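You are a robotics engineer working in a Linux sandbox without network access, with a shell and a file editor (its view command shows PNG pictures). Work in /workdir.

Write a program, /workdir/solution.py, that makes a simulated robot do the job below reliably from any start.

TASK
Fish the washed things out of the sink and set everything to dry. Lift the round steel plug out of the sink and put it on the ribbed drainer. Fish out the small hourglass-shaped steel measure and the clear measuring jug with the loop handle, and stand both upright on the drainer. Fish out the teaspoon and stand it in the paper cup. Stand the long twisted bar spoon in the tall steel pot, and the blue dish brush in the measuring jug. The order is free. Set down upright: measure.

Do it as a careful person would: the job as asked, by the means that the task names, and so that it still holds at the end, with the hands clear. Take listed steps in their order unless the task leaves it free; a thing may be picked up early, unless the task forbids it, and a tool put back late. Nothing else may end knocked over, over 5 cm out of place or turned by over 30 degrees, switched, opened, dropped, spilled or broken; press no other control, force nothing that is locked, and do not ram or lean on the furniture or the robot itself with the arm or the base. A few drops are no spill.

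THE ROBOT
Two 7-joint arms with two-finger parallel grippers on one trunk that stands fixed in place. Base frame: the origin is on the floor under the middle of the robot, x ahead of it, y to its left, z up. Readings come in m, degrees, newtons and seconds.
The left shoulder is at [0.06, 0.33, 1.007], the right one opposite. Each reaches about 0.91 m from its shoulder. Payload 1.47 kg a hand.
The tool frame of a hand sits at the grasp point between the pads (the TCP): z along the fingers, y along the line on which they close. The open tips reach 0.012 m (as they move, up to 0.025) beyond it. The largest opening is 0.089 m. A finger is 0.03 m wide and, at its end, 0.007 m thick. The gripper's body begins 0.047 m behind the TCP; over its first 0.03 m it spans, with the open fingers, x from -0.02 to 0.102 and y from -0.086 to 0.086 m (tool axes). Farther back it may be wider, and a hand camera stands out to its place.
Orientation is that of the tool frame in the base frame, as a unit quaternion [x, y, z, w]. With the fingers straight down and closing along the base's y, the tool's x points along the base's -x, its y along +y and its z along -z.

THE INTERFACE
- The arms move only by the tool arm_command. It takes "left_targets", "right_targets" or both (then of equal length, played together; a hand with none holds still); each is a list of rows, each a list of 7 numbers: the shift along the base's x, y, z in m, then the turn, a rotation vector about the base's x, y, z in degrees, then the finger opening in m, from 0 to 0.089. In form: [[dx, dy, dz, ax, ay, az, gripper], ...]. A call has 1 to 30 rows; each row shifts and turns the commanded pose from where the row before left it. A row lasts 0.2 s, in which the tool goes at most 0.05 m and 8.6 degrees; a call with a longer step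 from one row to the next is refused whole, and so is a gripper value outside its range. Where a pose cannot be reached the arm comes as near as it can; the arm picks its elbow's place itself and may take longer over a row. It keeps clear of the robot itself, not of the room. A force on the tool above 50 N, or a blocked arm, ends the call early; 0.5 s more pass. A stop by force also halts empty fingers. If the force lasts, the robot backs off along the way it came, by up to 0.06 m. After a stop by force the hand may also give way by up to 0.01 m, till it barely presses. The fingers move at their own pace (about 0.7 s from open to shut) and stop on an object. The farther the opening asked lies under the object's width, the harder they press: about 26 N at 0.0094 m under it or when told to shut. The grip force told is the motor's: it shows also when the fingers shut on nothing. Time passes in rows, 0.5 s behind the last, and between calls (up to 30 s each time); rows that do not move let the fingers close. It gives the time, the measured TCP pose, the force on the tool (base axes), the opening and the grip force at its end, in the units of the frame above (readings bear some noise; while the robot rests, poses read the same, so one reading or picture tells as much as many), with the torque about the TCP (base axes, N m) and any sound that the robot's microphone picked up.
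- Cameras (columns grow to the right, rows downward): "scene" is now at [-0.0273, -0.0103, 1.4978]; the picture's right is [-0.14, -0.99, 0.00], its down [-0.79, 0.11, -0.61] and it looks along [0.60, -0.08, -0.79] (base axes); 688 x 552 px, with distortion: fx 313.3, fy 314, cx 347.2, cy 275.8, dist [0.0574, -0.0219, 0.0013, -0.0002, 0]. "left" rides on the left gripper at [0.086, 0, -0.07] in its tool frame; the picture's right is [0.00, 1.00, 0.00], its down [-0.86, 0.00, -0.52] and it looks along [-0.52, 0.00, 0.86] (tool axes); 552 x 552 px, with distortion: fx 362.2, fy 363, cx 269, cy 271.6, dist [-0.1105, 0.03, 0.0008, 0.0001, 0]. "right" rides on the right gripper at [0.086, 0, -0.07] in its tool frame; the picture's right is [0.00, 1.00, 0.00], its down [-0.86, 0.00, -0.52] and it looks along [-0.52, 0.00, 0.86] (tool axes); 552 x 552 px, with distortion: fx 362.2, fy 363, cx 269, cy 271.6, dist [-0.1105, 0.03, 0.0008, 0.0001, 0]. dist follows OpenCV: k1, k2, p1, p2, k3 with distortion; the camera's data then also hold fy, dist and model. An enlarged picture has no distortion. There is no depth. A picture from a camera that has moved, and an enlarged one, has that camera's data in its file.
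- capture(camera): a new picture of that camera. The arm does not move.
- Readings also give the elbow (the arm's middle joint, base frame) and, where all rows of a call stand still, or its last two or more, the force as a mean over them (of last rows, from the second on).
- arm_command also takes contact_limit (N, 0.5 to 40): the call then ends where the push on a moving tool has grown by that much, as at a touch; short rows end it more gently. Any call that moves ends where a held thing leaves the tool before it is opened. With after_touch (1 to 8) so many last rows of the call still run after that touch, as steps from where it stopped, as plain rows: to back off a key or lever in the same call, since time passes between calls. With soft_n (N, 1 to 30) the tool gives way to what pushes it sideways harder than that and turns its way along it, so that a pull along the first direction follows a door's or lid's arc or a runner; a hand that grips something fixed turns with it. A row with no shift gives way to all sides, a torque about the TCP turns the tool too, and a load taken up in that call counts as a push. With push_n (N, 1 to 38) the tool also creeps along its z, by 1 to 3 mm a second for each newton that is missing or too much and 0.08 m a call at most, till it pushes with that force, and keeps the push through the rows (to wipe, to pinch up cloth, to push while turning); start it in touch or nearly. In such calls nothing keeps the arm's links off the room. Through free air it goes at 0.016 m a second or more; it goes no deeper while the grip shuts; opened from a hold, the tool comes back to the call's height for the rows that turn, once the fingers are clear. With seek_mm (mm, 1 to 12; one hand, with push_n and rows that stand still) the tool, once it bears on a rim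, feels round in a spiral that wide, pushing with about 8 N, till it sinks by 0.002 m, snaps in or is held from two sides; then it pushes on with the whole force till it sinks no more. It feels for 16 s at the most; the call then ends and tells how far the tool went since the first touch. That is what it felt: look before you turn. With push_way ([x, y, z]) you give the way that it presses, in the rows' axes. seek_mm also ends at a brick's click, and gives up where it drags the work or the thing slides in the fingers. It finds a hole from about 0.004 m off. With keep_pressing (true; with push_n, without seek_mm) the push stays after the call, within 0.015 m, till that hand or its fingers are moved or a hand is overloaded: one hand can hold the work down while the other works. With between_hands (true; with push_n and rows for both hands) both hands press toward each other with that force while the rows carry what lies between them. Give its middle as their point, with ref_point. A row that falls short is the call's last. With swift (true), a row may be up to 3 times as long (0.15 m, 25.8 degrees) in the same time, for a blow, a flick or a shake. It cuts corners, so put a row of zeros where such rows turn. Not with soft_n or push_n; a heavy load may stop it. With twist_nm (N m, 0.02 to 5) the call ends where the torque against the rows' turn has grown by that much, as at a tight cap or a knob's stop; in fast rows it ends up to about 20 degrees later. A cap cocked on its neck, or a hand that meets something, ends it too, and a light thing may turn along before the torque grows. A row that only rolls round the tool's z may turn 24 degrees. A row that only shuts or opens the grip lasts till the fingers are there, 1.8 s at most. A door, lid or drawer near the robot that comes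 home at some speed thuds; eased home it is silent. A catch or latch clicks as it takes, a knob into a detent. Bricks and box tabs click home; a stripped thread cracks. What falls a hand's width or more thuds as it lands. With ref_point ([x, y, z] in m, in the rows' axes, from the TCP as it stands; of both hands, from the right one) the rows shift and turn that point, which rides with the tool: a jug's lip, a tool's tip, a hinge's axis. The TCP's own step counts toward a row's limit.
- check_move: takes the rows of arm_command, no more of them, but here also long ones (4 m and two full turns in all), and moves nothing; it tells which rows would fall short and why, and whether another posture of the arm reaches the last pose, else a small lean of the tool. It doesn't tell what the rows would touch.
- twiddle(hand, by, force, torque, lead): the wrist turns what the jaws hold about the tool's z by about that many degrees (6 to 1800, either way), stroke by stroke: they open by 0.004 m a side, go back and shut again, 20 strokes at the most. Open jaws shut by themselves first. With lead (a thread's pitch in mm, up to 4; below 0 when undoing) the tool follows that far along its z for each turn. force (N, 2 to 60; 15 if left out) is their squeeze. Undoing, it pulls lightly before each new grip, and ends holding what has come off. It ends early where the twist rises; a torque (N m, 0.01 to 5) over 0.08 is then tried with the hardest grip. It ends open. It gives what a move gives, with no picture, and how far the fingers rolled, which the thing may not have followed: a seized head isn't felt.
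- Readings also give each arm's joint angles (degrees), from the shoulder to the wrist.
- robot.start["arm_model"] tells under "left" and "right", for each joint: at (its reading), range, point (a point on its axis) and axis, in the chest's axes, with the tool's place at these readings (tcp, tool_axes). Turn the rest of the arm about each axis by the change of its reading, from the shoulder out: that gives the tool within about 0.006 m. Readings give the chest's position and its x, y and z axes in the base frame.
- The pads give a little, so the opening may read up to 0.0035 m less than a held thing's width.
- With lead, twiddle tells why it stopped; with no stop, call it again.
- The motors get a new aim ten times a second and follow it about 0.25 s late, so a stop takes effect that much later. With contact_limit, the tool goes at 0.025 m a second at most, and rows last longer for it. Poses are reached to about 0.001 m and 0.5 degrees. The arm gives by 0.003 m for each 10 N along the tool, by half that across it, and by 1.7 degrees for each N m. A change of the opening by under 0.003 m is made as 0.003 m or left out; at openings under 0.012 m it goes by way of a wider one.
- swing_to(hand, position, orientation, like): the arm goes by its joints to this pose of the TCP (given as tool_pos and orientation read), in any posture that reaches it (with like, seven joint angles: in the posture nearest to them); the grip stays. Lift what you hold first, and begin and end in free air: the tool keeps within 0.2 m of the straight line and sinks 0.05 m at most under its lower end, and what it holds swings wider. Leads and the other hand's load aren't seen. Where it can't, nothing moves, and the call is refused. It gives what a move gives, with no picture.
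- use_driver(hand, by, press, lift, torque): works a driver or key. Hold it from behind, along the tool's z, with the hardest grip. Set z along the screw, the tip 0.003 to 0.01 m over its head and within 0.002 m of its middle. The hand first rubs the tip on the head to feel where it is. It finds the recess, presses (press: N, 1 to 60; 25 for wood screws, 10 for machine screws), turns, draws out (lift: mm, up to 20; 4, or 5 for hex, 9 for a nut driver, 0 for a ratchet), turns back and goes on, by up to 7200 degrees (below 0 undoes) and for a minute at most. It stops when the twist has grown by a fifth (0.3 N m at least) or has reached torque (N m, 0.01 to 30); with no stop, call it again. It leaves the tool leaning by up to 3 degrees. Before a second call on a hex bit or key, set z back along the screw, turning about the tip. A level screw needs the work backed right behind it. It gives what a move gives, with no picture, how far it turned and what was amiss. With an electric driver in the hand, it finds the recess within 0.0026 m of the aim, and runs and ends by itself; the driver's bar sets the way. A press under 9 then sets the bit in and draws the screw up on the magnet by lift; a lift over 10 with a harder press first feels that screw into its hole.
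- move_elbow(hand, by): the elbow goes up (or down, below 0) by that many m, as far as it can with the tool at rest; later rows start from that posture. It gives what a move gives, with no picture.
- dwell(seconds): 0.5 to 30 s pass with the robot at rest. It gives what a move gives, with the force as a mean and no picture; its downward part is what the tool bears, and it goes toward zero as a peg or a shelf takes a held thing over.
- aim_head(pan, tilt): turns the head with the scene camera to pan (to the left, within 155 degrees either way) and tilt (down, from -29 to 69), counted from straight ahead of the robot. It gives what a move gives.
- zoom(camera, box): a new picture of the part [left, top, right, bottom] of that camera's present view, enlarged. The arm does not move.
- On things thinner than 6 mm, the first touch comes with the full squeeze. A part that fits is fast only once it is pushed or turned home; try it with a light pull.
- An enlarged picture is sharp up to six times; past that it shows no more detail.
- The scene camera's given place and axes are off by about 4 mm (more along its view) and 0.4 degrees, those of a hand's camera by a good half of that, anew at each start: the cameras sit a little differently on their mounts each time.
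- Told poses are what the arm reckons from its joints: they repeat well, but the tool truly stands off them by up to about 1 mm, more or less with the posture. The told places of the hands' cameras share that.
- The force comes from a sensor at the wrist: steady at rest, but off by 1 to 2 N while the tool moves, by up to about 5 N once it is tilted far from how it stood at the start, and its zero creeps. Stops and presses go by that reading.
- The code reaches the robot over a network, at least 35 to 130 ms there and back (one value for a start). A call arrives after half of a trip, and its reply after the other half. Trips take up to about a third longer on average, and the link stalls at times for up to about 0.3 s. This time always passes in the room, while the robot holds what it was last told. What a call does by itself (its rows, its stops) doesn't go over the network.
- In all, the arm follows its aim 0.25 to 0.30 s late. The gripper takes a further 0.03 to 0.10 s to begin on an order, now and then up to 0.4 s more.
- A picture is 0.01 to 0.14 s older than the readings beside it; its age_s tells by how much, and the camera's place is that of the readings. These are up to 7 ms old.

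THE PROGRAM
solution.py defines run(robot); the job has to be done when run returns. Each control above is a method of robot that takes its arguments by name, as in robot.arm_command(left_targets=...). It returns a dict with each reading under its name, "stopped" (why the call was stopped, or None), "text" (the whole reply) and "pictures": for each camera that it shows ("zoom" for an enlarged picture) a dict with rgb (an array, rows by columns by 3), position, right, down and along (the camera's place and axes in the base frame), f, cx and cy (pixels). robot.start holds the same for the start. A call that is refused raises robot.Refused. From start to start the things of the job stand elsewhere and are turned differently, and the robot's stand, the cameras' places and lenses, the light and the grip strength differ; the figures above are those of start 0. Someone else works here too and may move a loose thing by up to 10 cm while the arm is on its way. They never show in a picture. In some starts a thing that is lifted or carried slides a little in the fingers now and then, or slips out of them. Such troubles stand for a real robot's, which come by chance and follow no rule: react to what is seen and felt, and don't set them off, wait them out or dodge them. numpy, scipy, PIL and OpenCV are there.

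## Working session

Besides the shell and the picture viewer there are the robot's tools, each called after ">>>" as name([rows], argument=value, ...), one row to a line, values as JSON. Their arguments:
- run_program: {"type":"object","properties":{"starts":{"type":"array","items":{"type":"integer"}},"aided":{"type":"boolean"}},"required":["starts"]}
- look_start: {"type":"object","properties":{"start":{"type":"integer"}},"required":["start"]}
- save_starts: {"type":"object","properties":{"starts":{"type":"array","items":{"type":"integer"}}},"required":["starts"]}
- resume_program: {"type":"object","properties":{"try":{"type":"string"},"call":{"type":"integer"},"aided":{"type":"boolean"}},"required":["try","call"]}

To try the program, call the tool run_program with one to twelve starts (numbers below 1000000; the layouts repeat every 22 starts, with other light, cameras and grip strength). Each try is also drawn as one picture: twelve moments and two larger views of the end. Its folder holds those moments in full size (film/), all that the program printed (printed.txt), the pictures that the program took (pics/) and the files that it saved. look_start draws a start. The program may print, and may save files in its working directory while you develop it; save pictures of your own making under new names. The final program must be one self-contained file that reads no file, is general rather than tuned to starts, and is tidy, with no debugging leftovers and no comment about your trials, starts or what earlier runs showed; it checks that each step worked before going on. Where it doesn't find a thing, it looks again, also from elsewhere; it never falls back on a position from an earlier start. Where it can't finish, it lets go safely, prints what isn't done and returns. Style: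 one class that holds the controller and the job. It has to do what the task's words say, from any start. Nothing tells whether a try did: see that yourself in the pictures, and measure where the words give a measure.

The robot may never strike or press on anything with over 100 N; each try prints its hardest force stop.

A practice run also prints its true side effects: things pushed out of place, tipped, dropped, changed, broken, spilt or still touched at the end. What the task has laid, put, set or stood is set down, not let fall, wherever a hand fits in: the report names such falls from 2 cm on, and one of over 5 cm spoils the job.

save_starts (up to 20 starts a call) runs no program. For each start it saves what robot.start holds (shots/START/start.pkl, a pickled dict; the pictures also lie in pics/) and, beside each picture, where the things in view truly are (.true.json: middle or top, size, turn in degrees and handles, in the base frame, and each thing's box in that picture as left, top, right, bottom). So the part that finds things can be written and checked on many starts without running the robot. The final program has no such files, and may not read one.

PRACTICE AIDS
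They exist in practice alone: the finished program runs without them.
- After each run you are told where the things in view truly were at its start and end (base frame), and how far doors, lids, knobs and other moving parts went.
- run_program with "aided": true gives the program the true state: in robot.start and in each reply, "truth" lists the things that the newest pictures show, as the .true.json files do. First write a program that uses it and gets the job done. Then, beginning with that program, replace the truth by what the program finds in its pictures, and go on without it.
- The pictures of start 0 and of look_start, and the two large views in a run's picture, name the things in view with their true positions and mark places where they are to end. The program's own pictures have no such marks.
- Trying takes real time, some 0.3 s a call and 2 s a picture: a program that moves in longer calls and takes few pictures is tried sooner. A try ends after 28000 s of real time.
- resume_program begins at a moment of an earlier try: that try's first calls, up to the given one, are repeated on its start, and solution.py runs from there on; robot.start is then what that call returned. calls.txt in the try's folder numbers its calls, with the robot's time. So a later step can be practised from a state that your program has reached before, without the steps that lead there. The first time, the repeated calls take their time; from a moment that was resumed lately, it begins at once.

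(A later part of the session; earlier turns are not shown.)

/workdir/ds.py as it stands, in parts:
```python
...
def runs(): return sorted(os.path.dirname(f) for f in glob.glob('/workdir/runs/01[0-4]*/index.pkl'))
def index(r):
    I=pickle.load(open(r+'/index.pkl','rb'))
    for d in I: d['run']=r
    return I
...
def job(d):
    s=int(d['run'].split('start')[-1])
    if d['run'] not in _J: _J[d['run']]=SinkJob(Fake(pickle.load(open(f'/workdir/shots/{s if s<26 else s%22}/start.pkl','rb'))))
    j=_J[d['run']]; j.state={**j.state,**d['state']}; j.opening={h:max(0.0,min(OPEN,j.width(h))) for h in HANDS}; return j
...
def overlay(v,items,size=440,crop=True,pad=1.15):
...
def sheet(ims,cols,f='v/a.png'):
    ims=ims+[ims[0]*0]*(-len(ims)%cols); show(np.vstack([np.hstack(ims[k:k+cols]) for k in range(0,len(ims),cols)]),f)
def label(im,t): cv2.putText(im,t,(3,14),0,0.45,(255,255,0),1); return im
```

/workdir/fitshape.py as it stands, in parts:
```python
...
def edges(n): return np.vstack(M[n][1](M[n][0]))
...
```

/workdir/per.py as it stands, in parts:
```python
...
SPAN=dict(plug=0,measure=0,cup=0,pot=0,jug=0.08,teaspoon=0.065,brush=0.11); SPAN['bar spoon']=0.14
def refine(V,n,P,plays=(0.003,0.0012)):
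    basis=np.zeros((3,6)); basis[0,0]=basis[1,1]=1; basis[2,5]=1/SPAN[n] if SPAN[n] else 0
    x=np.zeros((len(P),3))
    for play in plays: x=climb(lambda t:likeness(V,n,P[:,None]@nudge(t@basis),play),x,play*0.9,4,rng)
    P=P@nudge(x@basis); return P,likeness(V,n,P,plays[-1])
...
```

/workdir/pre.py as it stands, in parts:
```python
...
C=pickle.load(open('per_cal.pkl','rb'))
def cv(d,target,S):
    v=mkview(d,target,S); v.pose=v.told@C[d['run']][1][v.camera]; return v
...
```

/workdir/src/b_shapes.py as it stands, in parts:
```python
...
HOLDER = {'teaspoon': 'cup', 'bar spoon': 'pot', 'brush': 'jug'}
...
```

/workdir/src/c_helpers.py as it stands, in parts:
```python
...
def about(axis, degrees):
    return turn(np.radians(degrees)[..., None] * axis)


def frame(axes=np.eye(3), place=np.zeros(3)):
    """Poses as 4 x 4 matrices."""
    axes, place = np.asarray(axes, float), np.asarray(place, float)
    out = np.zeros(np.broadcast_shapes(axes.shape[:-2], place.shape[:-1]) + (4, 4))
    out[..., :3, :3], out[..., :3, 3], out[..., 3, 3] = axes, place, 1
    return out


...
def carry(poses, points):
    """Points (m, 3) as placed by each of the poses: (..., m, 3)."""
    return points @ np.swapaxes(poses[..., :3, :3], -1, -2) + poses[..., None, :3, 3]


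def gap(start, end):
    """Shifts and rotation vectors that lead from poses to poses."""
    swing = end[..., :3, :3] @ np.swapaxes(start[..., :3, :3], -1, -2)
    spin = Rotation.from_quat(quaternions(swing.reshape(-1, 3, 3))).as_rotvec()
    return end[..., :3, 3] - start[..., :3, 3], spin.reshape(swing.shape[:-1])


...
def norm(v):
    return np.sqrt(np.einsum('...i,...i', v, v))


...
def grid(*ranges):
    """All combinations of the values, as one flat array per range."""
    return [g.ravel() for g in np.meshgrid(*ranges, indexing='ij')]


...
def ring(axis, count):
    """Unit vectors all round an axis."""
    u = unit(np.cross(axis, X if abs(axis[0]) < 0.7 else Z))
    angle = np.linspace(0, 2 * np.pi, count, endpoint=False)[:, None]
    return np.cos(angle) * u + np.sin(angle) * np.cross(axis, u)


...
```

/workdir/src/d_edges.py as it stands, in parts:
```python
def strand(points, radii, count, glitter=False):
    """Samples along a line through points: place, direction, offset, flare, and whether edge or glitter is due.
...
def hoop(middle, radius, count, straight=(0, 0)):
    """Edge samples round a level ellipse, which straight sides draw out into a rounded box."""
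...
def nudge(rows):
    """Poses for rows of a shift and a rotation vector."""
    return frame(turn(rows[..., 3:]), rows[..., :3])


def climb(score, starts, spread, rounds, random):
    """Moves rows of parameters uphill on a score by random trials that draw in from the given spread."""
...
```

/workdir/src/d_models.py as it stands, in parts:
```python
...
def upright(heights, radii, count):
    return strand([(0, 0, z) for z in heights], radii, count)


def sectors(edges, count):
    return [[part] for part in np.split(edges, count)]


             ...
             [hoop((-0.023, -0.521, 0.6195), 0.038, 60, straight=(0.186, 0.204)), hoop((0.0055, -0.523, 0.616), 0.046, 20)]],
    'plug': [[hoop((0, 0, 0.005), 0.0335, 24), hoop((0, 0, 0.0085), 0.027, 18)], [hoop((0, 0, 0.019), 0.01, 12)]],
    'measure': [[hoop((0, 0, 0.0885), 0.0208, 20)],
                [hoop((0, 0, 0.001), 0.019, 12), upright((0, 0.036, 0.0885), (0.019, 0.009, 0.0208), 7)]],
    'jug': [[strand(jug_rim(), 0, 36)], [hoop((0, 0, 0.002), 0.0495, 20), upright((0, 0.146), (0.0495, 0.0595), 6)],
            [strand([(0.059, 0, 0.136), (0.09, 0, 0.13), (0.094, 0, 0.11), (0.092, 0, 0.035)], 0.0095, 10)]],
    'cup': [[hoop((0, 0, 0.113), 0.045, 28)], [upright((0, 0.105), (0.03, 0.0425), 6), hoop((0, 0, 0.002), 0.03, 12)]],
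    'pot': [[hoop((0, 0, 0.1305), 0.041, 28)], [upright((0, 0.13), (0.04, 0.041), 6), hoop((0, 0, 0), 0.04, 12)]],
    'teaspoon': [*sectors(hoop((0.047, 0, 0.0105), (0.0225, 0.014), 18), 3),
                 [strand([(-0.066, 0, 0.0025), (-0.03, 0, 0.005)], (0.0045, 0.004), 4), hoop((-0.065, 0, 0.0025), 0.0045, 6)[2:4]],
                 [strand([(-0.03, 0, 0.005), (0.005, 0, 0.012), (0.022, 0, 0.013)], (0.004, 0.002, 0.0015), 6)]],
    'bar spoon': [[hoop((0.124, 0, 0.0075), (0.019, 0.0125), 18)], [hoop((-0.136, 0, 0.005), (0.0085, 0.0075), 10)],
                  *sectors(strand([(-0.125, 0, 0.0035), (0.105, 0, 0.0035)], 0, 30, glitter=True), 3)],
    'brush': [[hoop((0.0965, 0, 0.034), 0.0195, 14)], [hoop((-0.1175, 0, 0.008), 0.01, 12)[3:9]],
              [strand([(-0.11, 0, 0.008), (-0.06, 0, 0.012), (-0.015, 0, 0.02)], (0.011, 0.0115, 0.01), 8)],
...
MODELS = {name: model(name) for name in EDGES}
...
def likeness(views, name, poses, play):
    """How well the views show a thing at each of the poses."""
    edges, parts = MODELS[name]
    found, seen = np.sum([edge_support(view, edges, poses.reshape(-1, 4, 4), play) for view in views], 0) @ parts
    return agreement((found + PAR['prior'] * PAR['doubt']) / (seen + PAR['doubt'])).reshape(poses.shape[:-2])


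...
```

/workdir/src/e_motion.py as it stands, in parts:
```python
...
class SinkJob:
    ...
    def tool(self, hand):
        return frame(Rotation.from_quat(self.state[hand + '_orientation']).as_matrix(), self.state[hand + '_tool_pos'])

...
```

View /workdir/v/a.png

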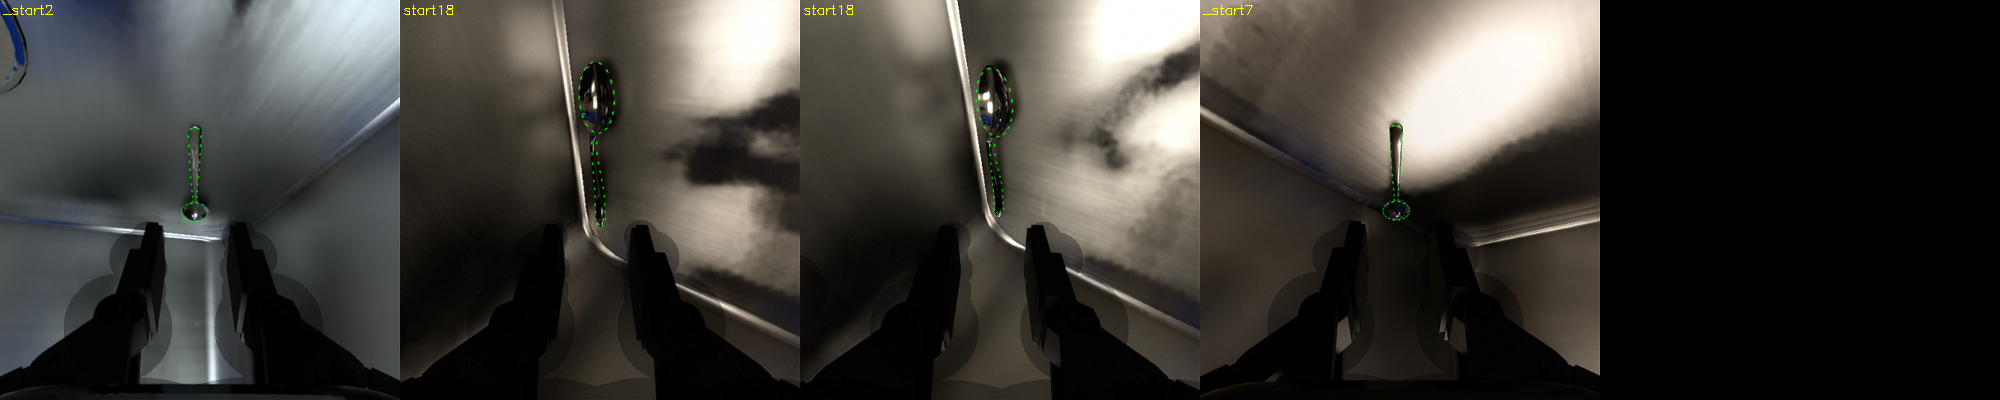

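```bash
cd /workdir; cat > t6.py <<'E'
from pre import *
ims=[]
for r in runs()[:7]:
    I=index(r); S=C[r][0]
    for k,d in enumerate(I):
        if (r.split('start')[-1],d['tag']) in (('3','pre measure'),('11','pre plug'),('2','pre measure'),('7','pre brush'),('13','pre jug')):
            n=d['tag'][4:]; P0=I[k+2]['T'][n]
            for x in (d,I[k+3],I[k+2]): ims.append(label(overlay(cv(x,P0[:3,3],S),[(MODELS[n][0],P0)],330,pad=1.6),r[-7:]+x['tag']))
sheet(ims,6)
E
python t6.py
```

```text
(no output)
```

View /workdir/v/a.png

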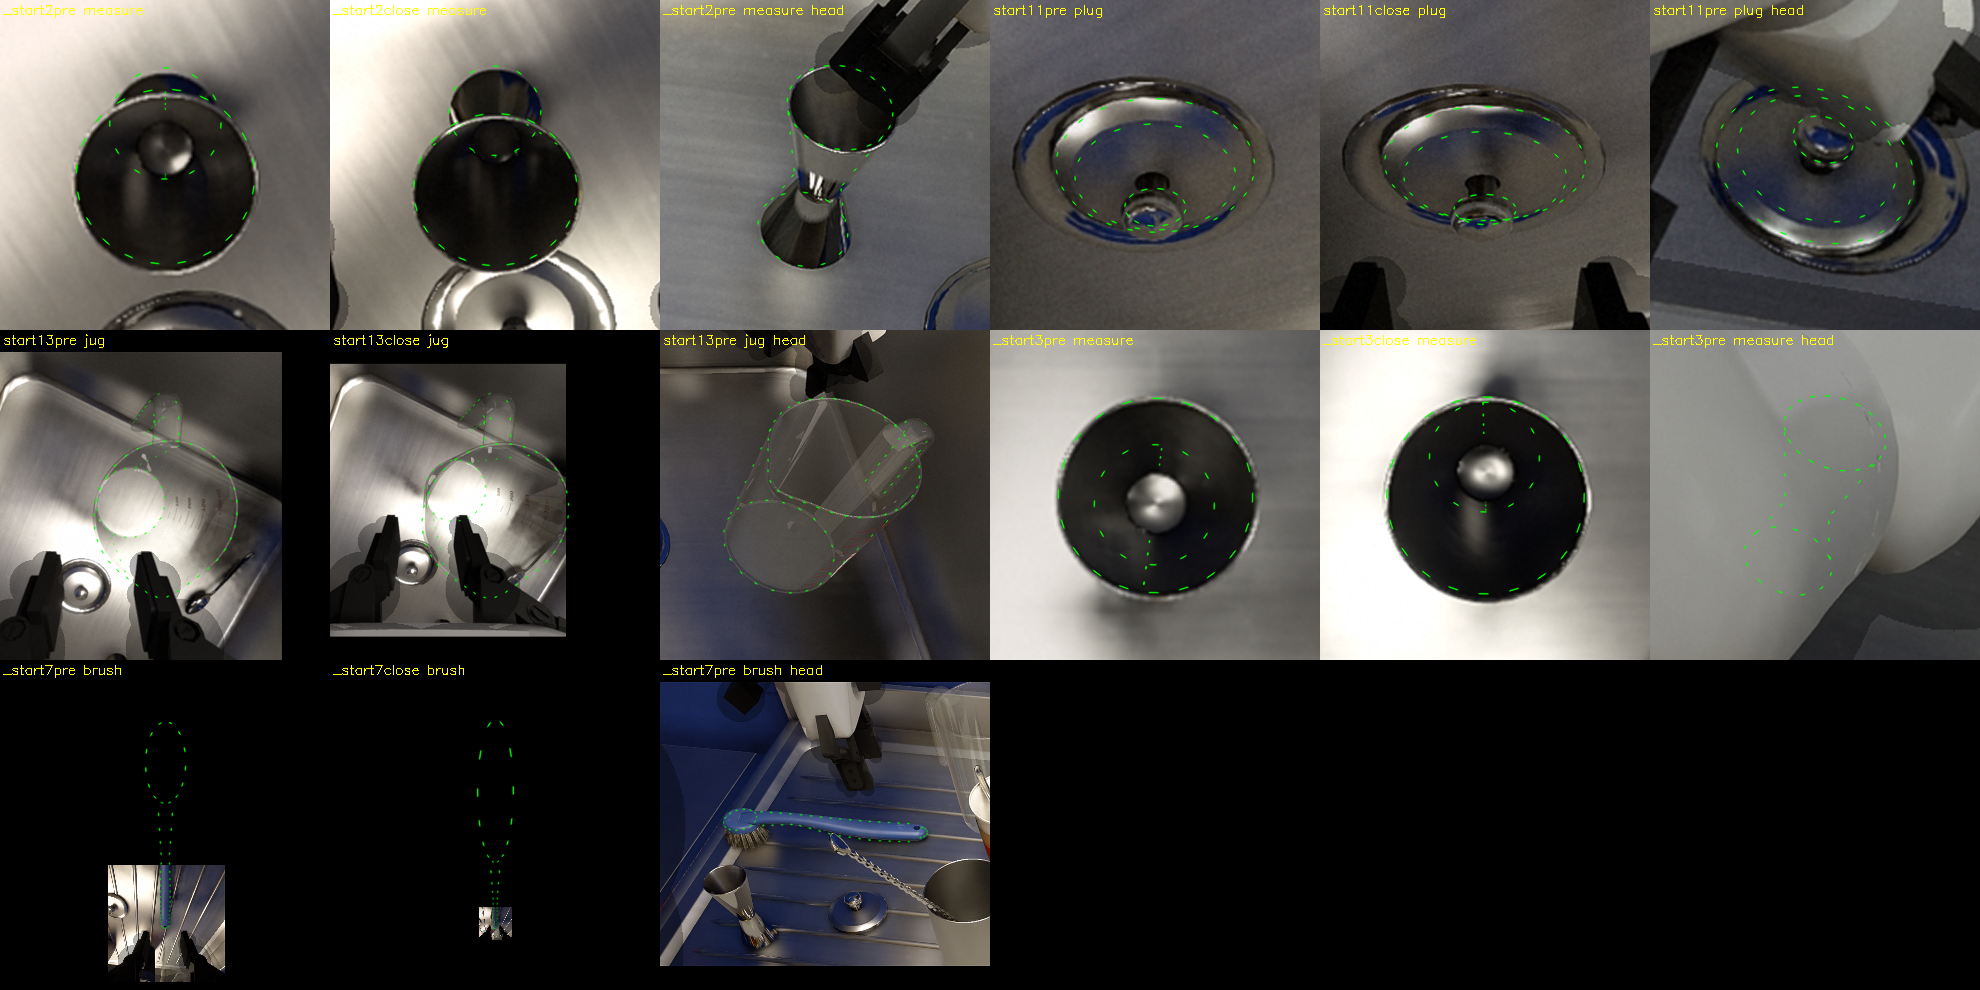

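```bash
cd /workdir
python - <<'E'
s=open('src/d_models.py').read()
a=s.index("    'plug': [["); b=s.index("    'jug': [[")
s=s[:a]+'''    'plug': [[hoop((0, 0, 0.005), 0.0335, 24), hoop((0, 0, 0.0085), 0.027, 18)], [knob((0, 0, 0.0195), 0.0095)]],
    'measure': [[hoop((0, 0, 0.0885), 0.0212, 24), hoop((0, 0, 0.001), 0.019, 10),
                 upright((0, 0.036, 0.0885), (0.019, 0.009, 0.0212), 7)]],
'''+s[b:]
a=s.index("    'cup': [["); b=s.index("    'teaspoon': [")
s=s[:a]+'''    'cup': [[hoop((0, 0, 0.113), 0.045, 32), upright((0, 0.105), (0.03, 0.0425), 6), hoop((0, 0, 0.002), 0.03, 8)]],
    'pot': [[hoop((0, 0, 0.1305), 0.041, 32), upright((0, 0.13), (0.04, 0.041), 6), hoop((0, 0, 0), 0.04, 8)]],
'''+s[b:]
s=s.replace("[hoop((-0.136, 0, 0.005), (0.0085, 0.0075), 10)]","[knob((-0.136, 0, 0.005), 0.0075)]").replace("[hoop((-0.1175, 0, 0.008), 0.01, 12)[3:9]]","[hoop((-0.1175, 0, 0.008), 0.01, 12)[3:9]]")
s=s.replace('def sectors','''def knob(middle, radius):
    """Edge samples on the outline of a ball."""
    ways = np.vstack([ring(Z, 12)[:6], Z])
    return np.vstack([strand([middle - 1e-4 * way, middle + 1e-4 * way], radius, 1) for way in ways])


def sectors''')
s+='''

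def fit(views, name, poses, freedom, random, pivot=None):
    """The likeliest of the poses, each bettered within the freedom about a pivot or its own place, best first."""
    poses = poses[np.argsort(-likeness(views, name, poses, 0.003))[:24]]
    pivots = frame(place=poses[:, :3, 3]) if pivot is None else np.tile(pivot, (len(poses), 1, 1))
    held = np.linalg.inv(pivots) @ poses
    basis = np.diag([1, 1, 1, *[1 / SPAN[name]] * 3])[list(freedom)]

    def placed(rows):
        return pivots[:, None] @ nudge(rows @ basis) @ held[:, None]

    rows = np.zeros((len(poses), len(basis)))
    for play in (0.003, 0.0012):
        rows = climb(lambda trials: likeness(views, name, placed(trials), play), rows, 0.9 * play, 1 + len(basis), random)
    poses = placed(rows[:, None])[:, 0]
    score = likeness(views, name, poses, 0.0012)
    return poses[np.argsort(-score)], np.sort(score)[::-1]


SPAN = {name: norm(edges[:, :3]).max() for name, (edges, _) in MODELS.items()}
'''
open('src/d_models.py','w').write(s)
s=open('per.py').read()
s=s.replace('SPAN','YS').replace('def refine(V,n,P,plays=(0.003,0.0012)):','def refine(V,n,P):\n    if n=="jug": P=(P[:6,None]@frame(about(Z,np.arange(0,360,4)))).reshape(-1,4,4)\n    return fit(V,n,P,(0,1,5) if YS[n] else (0,1),rng)\ndef refine0(V,n,P,plays=(0.003,0.0012)):')
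open('per.py','w').write(s)
E
sed -i 's/SPAN/YS/g' pre.py; python per.py | cut -c1-200
cat > held.py <<'E'
from pre import *
CEN={'jug':[0.015,0,0.0725],'measure':[0,0,0.044],'plug':[0,0,0.0135],'teaspoon':[0,0,0.007],'bar spoon':[0,0,0.0035],'brush':[0,0,0.0195]}
ims=[]
for r in runs()[:7]:
    I=index(r); S=C[r][0]
    for k,d in enumerate(I):
        if d['tag'].startswith('above') and d['tag'].endswith('own'):
            n=d['tag'][6:-4]; h=d['cam']; j=job(d); tool=j.tool(h); P0=tool@d['load'][h][1]
            ds=[x for x in I[k:k+3] if x['tag'].startswith('above')]; V=[cv(x,P0[:3,3],S) for x in ds]
            c=np.array(ds[-1]['T']['raw '+n]['centre']); e=lambda P:np.round((carry(P,np.array([CEN[n]]))[0]-c)@tool[:3,:3]*1000)
            a,b,g=grid(np.arange(-0.02,0.021,0.004),np.arange(-0.008,0.025,0.004),np.arange(-0.04,0.041,0.004)/SPAN[n]*(1 if n in HOLDER or n=='jug' else 0.5))
            st=tool@nudge(np.column_stack([a,0*a,b,0*a,g,0*a]))@d['load'][h][1]; row=f'nom {e(P0)}'.ljust(20)
            for W in (V[:1],V[:2],V):
                Pn,sn=fit(W,n,P0[None],(0,1,2,4),rng,tool); P,s=fit(W,n,st,(0,1,2,4),rng,tool)
                row+=f' | {sn[0]:.2f} {s[0]:.2f} {e(P[0])} {np.degrees(gap(P0,P[0])[1]@tool[:3,1]):4.0f}'.ljust(36)
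            print(r[-7:],n.ljust(10),row)
            if n in HOLDER: ims+=[label(overlay(v,[(MODELS[n][0],P[0])],250,v.camera!=h,1.3),r[-7:]) for v in V]+[np.zeros((250,250,3),np.uint8)]*(3-len(V))
sheet(ims,6)
E
python held.py | sort -k2,3 -s
```

```text
         plug                  measure               jug                   teaspoon              cup                   pot                   brush                 bar spoon             
  2   4s  0 0.41/0.16   1.1     0 0.65/0.17   0.6     0 0.36/0.28   2.3     0 0.51/0.28   0.8     0 0.61/0.21   1.0     0 0.61/0.19   1.1     0 0.42/0.22   2.4     0 0.49/0.30   1.7    
 11   4s  0 0.38/0.19   0.9     0 0.65/0.16   1.7     0 0.29/0.23   1.9     0 0.52/0.22   0.7     0 0.46/0.13   1.8     0 0.53/0.15   1.5     0 0.44/0.19   2.9     0 0.41/0.31   2.0    
 13   3s  0 0.41/0.17   0.3     0 0.62/0.19   0.3     0 0.35/0.29   2.0     0 0.43/0.32   2.0     0 0.60/0.14   1.4     0 0.56/0.15   1.2     0 0.52/0.20   1.6     0 0.46/0.26   1.7    
 18   3s  0 0.44/0.18   1.1     0 0.69/0.13   0.6     0 0.38/0.29   1.7     0 0.41/0.27   1.2     0 0.53/0.14   1.0     0 0.57/0.18   0.5     0 0.47/0.23   3.2     0 0.35/0.18   1.5    
  3   3s  0 0.43/0.17   1.2     0 0.67/0.14   1.0     0 0.33/0.28   4.1     0 0.49/0.32   1.2     0 0.60/0.16   0.3     0 0.60/0.15   0.3     0 0.54/0.20   0.9     0 0.48/0.25   0.8    
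  7   3s  0 0.45/0.17   1.0     0 0.55/0.16   0.9     0 0.35/0.28   2.6     0 0.43/0.27   2.2     0 0.60/0.15   1.1     0 0.54/0.16   0.8     0 0.49/0.23   2.3     0 0.46/0.28   1.1    
  8   3s  0 0.42/0.22   2.8     0 0.62/0.16   2.5     0 0.32/0.24   2.8     0 0.52/0.23   2.6     0 0.58/0.17   2.0     0 0.57/0.16   2.1     0 0.45/0.21   2.8     0 0.42/0.24   1.9    
  0   3s  0 0.41/0.20   1.4     0 0.65/0.14   1.4     0 0.35/0.26   3.0     0 0.58/0.24   2.1     0 0.48/0.15   0.7     0 0.63/0.18   0.8     0 0.49/0.27   1.4     0 0.47/0.29   0.9    
  1   3s  0 0.41/0.15   1.0     0 0.58/0.13   1.3     0 0.39/0.25   1.4     0 0.52/0.22   0.9     0 0.60/0.15   1.2     0 0.58/0.17   1.1     0 0.36/0.21   1.7     0 0.46/0.27   1.3    
 10   4s  0 0.43/0.17   1.2     0 0.61/0.14   0.8     0 0.34/0.22   1.8     0 0.67/0.26   1.9     0 0.47/0.14   1.6     0 0.59/0.16   1.5     0 0.61/0.22   1.7     0 0.33/0.21   3.0    
 12   4s  0 0.37/0.13   1.3     0 0.56/0.12   1.5     0 0.29/0.19   2.2     0 0.42/0.23   0.9     0 0.51/0.12   0.3     0 0.57/0.16   0.2     0 0.49/0.22   2.0     0 0.41/0.28   1.4    
 14   3s  0 0.47/0.19   1.2     0 0.67/0.16   0.9     0 0.43/0.30   1.0     0 0.55/0.21   1.4     0 0.55/0.14   0.1     0 0.54/0.15   0.6     0 0.42/0.23   1.3     0 0.47/0.31   0.8    
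 15   4s  0 0.40/0.15   0.2     0 0.65/0.13   0.6     0 0.37/0.28   3.2     0 0.68/0.26   1.0     0 0.55/0.14   1.3     0 0.54/0.17   1.1     0 0.51/0.19   1.9     0 0.41/0.24   1.4    
 16   4s  0 0.42/0.16   0.8     0 0.63/0.17   1.0    -1 0.22/0.19   1.0     0 0.52/0.24   1.8     0 0.62/0.15   2.0     0 0.61/0.17   2.0     0 0.47/0.27   5.0     0 0.47/0.30   2.3    
 17   3s  0 0.37/0.17   2.2     0 0.55/0.13   1.5     0 0.26/0.20   3.3     0 0.49/0.23   3.2     0 0.55/0.15   2.0     0 0.60/0.14   2.7     0 0.57/0.22   3.2     0 0.44/0.29   3.1    
  4   4s  0 0.45/0.16   0.8     0 0.58/0.15   0.6     0 0.33/0.25   2.6     0 0.55/0.22   1.3     0 0.47/0.14   2.7     0 0.50/0.14   2.1     0 0.45/0.23   3.0     0 0.46/0.24   2.9    
  5   3s  0 0.38/0.15   0.4     0 0.63/0.16   0.5     0 0.36/0.28   1.4     0 0.60/0.24   1.6     0 0.56/0.13   0.7     0 0.55/0.16   1.5     0 0.52/0.21   1.3     0 0.36/0.26   0.7    
  6   3s  0 0.38/0.20   0.9     0 0.52/0.18   1.3     0 0.29/0.23   1.3     0 0.70/0.26   1.7     0 0.49/0.14   1.2     0 0.57/0.19   1.2     0 0.54/0.25   1.0     0 0.44/0.29   1.3    
  9   4s  0 0.43/0.17   1.4     0 0.62/0.13   1.2     0 0.36/0.27   1.8     0 0.57/0.24   0.7     0 0.62/0.13   0.8     0 0.58/0.15   0.9     0 0.52/0.20   2.3     0 0.35/0.19   1.4    
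_start2 bar spoon  nom [-1. -1. -0.]    | 0.14 0.17 [19.  3. -5.]    5      | 0.23 0.23 [-7.  3. -5.]   -2      | 0.22 0.22 [-7.  3. -5.]   -2     
start18 bar spoon  nom [ 2.  1. -1.]    | 0.21 0.23 [ 1. -0. 21.]    8      | 0.26 0.26 [ 1. -0. -2.]    1      | 0.25 0.26 [ 1. -0. -2.]    1     
_start7 bar spoon  nom [ 0. -3. -1.]    | 0.20 0.22 [ -6.  -1. -16.]   14   | 0.26 0.26 [-5. -0. -2.]   -2      | 0.28 0.28 [-0. -0.  2.]   -1     
_start2 brush      nom [-1. -2.  0.]    | 0.26 0.25 [-2. -1.  4.]    0      | 0.38 0.38 [ 0. -1. -1.]   -0      | 0.40 0.40 [-1. -1.  1.]   -1     
start18 brush      nom [26. -0. 68.]    | 0.23 0.24 [22. -1. 66.]   -5      | 0.33 0.34 [25. -1. 66.]    2      | 0.33 0.34 [25. -1. 66.]    2     
start18 brush      nom [ 2. -1. -0.]    | 0.21 0.21 [ 2. -2. -3.]    3      | 0.18 0.18 [-1. -2. -1.]    0      | 0.18 0.18 [-1. -2. -1.]   -0     
_start7 brush      nom [-0.  1.  1.]    | 0.29 0.29 [-1.  3.  6.]   -3      | 0.32 0.37 [-19.   4.   6.]    2   | 0.32 0.33 [-20.   4.   7.]    2  
_start2 jug        nom [-2. -1. -0.]    | 0.14 0.15 [ 1. -2. -8.]    0      | 0.25 0.25 [-2.  1. -1.]   -1      | 0.27 0.27 [-1.  0. -0.]   -1     
start13 jug        nom [-2. -2. -1.]    | 0.13 0.13 [  7.  -3. -11.]   -2   | 0.21 0.21 [-1. -1.  0.]   -1      | 0.26 0.26 [-1. -1. -0.]   -0     
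start18 jug        nom [1. 1. 1.]       | 0.13 0.13 [-7. -4. -2.]  -14      | 0.16 0.16 [ 0.  0. -1.]    2      | 0.16 0.16 [-0.  2.  0.]    1     
_start3 jug        nom [ -5.  -0. -14.] | 0.09 0.15 [-1. -1.  2.]    5      | 0.11 0.15 [-1. -2.  4.]    6      | 0.08 0.14 [ 0. -1.  1.]    6     
_start7 jug        nom [-0. -1. -1.]    | 0.20 0.20 [ 0. -2. -0.]    0      | 0.32 0.32 [ 1.  0. -0.]    0      | 0.27 0.27 [1. 0. 0.]    0        
_start7 jug        nom [-0. -1. -1.]    | 0.14 0.16 [-2. -1. -0.]    1      | 0.23 0.23 [-2. -1. -2.]    0      | 0.23 0.23 [ 1. -0.  0.]   -0     
_start8 jug        nom [ -4.   3. -19.] | 0.15 0.18 [ 5.  2. -2.]    5      | 0.13 0.22 [ 1.  2. -6.]    5      | 0.15 0.25 [ 1. -0. -1.]    4     
_start2 measure    nom [0. 1. 1.]       | 0.44 0.44 [-2.  2.  0.]   -0      | 0.40 0.40 [-1.  2. -1.]   -0      | 0.42 0.42 [-1.  2. -0.]    0     
start11 measure    nom [-2. -1. -9.]    | 0.39 0.40 [-1. -1. -0.]   -1      | 0.43 0.43 [-1. -1. -1.]   -2      | 0.41 0.42 [-1. -1. -0.]   -2     
start13 measure    nom [-0.  1.  1.]    | 0.45 0.45 [-2.  1.  1.]   -0      | 0.45 0.45 [-0.  1. -0.]    0      | 0.48 0.49 [-0.  1. -0.]    0     
start18 measure    nom [ 2. -0.  1.]    | 0.43 0.44 [-1. -1.  1.]    0      | 0.46 0.46 [-0. -0. -0.]   -0      | 0.48 0.48 [-0. -0. -0.]   -0     
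_start3 measure    nom [-0.  1.  0.]    | 0.34 0.38 [-9.  0. -1.]   -8      | 0.41 0.41 [ 1.  1. -1.]    1      | 0.40 0.41 [ 0.  1. -1.]    1     
_start7 measure    nom [ 0.  0. -0.]    | 0.32 0.33 [-0. -1. -3.]   11      | 0.40 0.40 [ 1. -1. -0.]   -0      | 0.39 0.39 [ 1. -1. -0.]   -0     
_start8 measure    nom [2. 0. 0.]       | 0.32 0.32 [ 3.  0. -0.]    0      | 0.33 0.33 [1. 0. 0.]   -1         | 0.36 0.36 [1. 0. 0.]   -1        
_start2 plug       nom [-2.  1.  1.]    | 0.24 0.26 [ 3.  2. -9.]  -28      | 0.26 0.26 [-3.  2.  3.]   -2      | 0.25 0.25 [-3.  2.  3.]   -1     
start13 plug       nom [-0.  0. -0.]    | 0.27 0.27 [-0. -1.  1.]    4      | 0.27 0.27 [-1. -1.  1.]    2      | 0.25 0.25 [-0. -1.  1.]    3     
start18 plug       nom [ 0. -1. -1.]    | 0.29 0.30 [ 5.  1. -5.]    2      | 0.27 0.27 [ 6.  1. -5.]    2      | 0.26 0.26 [ 5.  1. -5.]  -10     
_start3 plug       nom [3. 1. 1.]       | 0.32 0.33 [ 3. -0. -4.]   -2      | 0.29 0.28 [ 1. -0. -1.]    7      | 0.25 0.25 [ 2. -0. -2.]    8     
_start7 plug       nom [0. 0. 0.]       | 0.30 0.31 [ 3.  0. -5.]   -9      | 0.28 0.28 [ 2.  0. -0.]   -0      | 0.26 0.26 [ 3.  0. -4.]   -9     
_start2 teaspoon   nom [ 0. -0. -1.]    | 0.14 0.18 [33. -0. 30.]   29      | 0.37 0.37 [ 0.  2. -1.]   -0      | 0.29 0.29 [ 1.  2. -1.]    0     
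start18 teaspoon   nom [ 228. -562.  -44.] | 0.09 0.14 [ 231. -555.  -57.]   38 | 0.08 0.11 [ 247. -555.  -61.]   31 | 0.12 0.13 [ 181. -565.  -47.]  -41
start18 teaspoon   nom [ 228. -562.  -45.] | 0.09 0.17 [ 230. -550.  -60.]   37 | 0.08 0.11 [ 246. -553.  -63.]   29 | 0.11 0.13 [ 184. -564.  -48.]  -43
start18 teaspoon   nom [-199.  -68.   30.] | 0.10 0.16 [-180.  -76.   33.]   36 | 0.08 0.10 [-181.  -72.   28.]   37 | 0.07 0.10 [-178.  -72.   24.]   36
_start7 teaspoon   nom [-1.  1. -3.]    | 0.16 0.22 [-11.   2. -29.]  -31   | 0.30 0.30 [2. 1. 0.]    2         | 0.26 0.26 [ 1.  1. -1.]    2     
```

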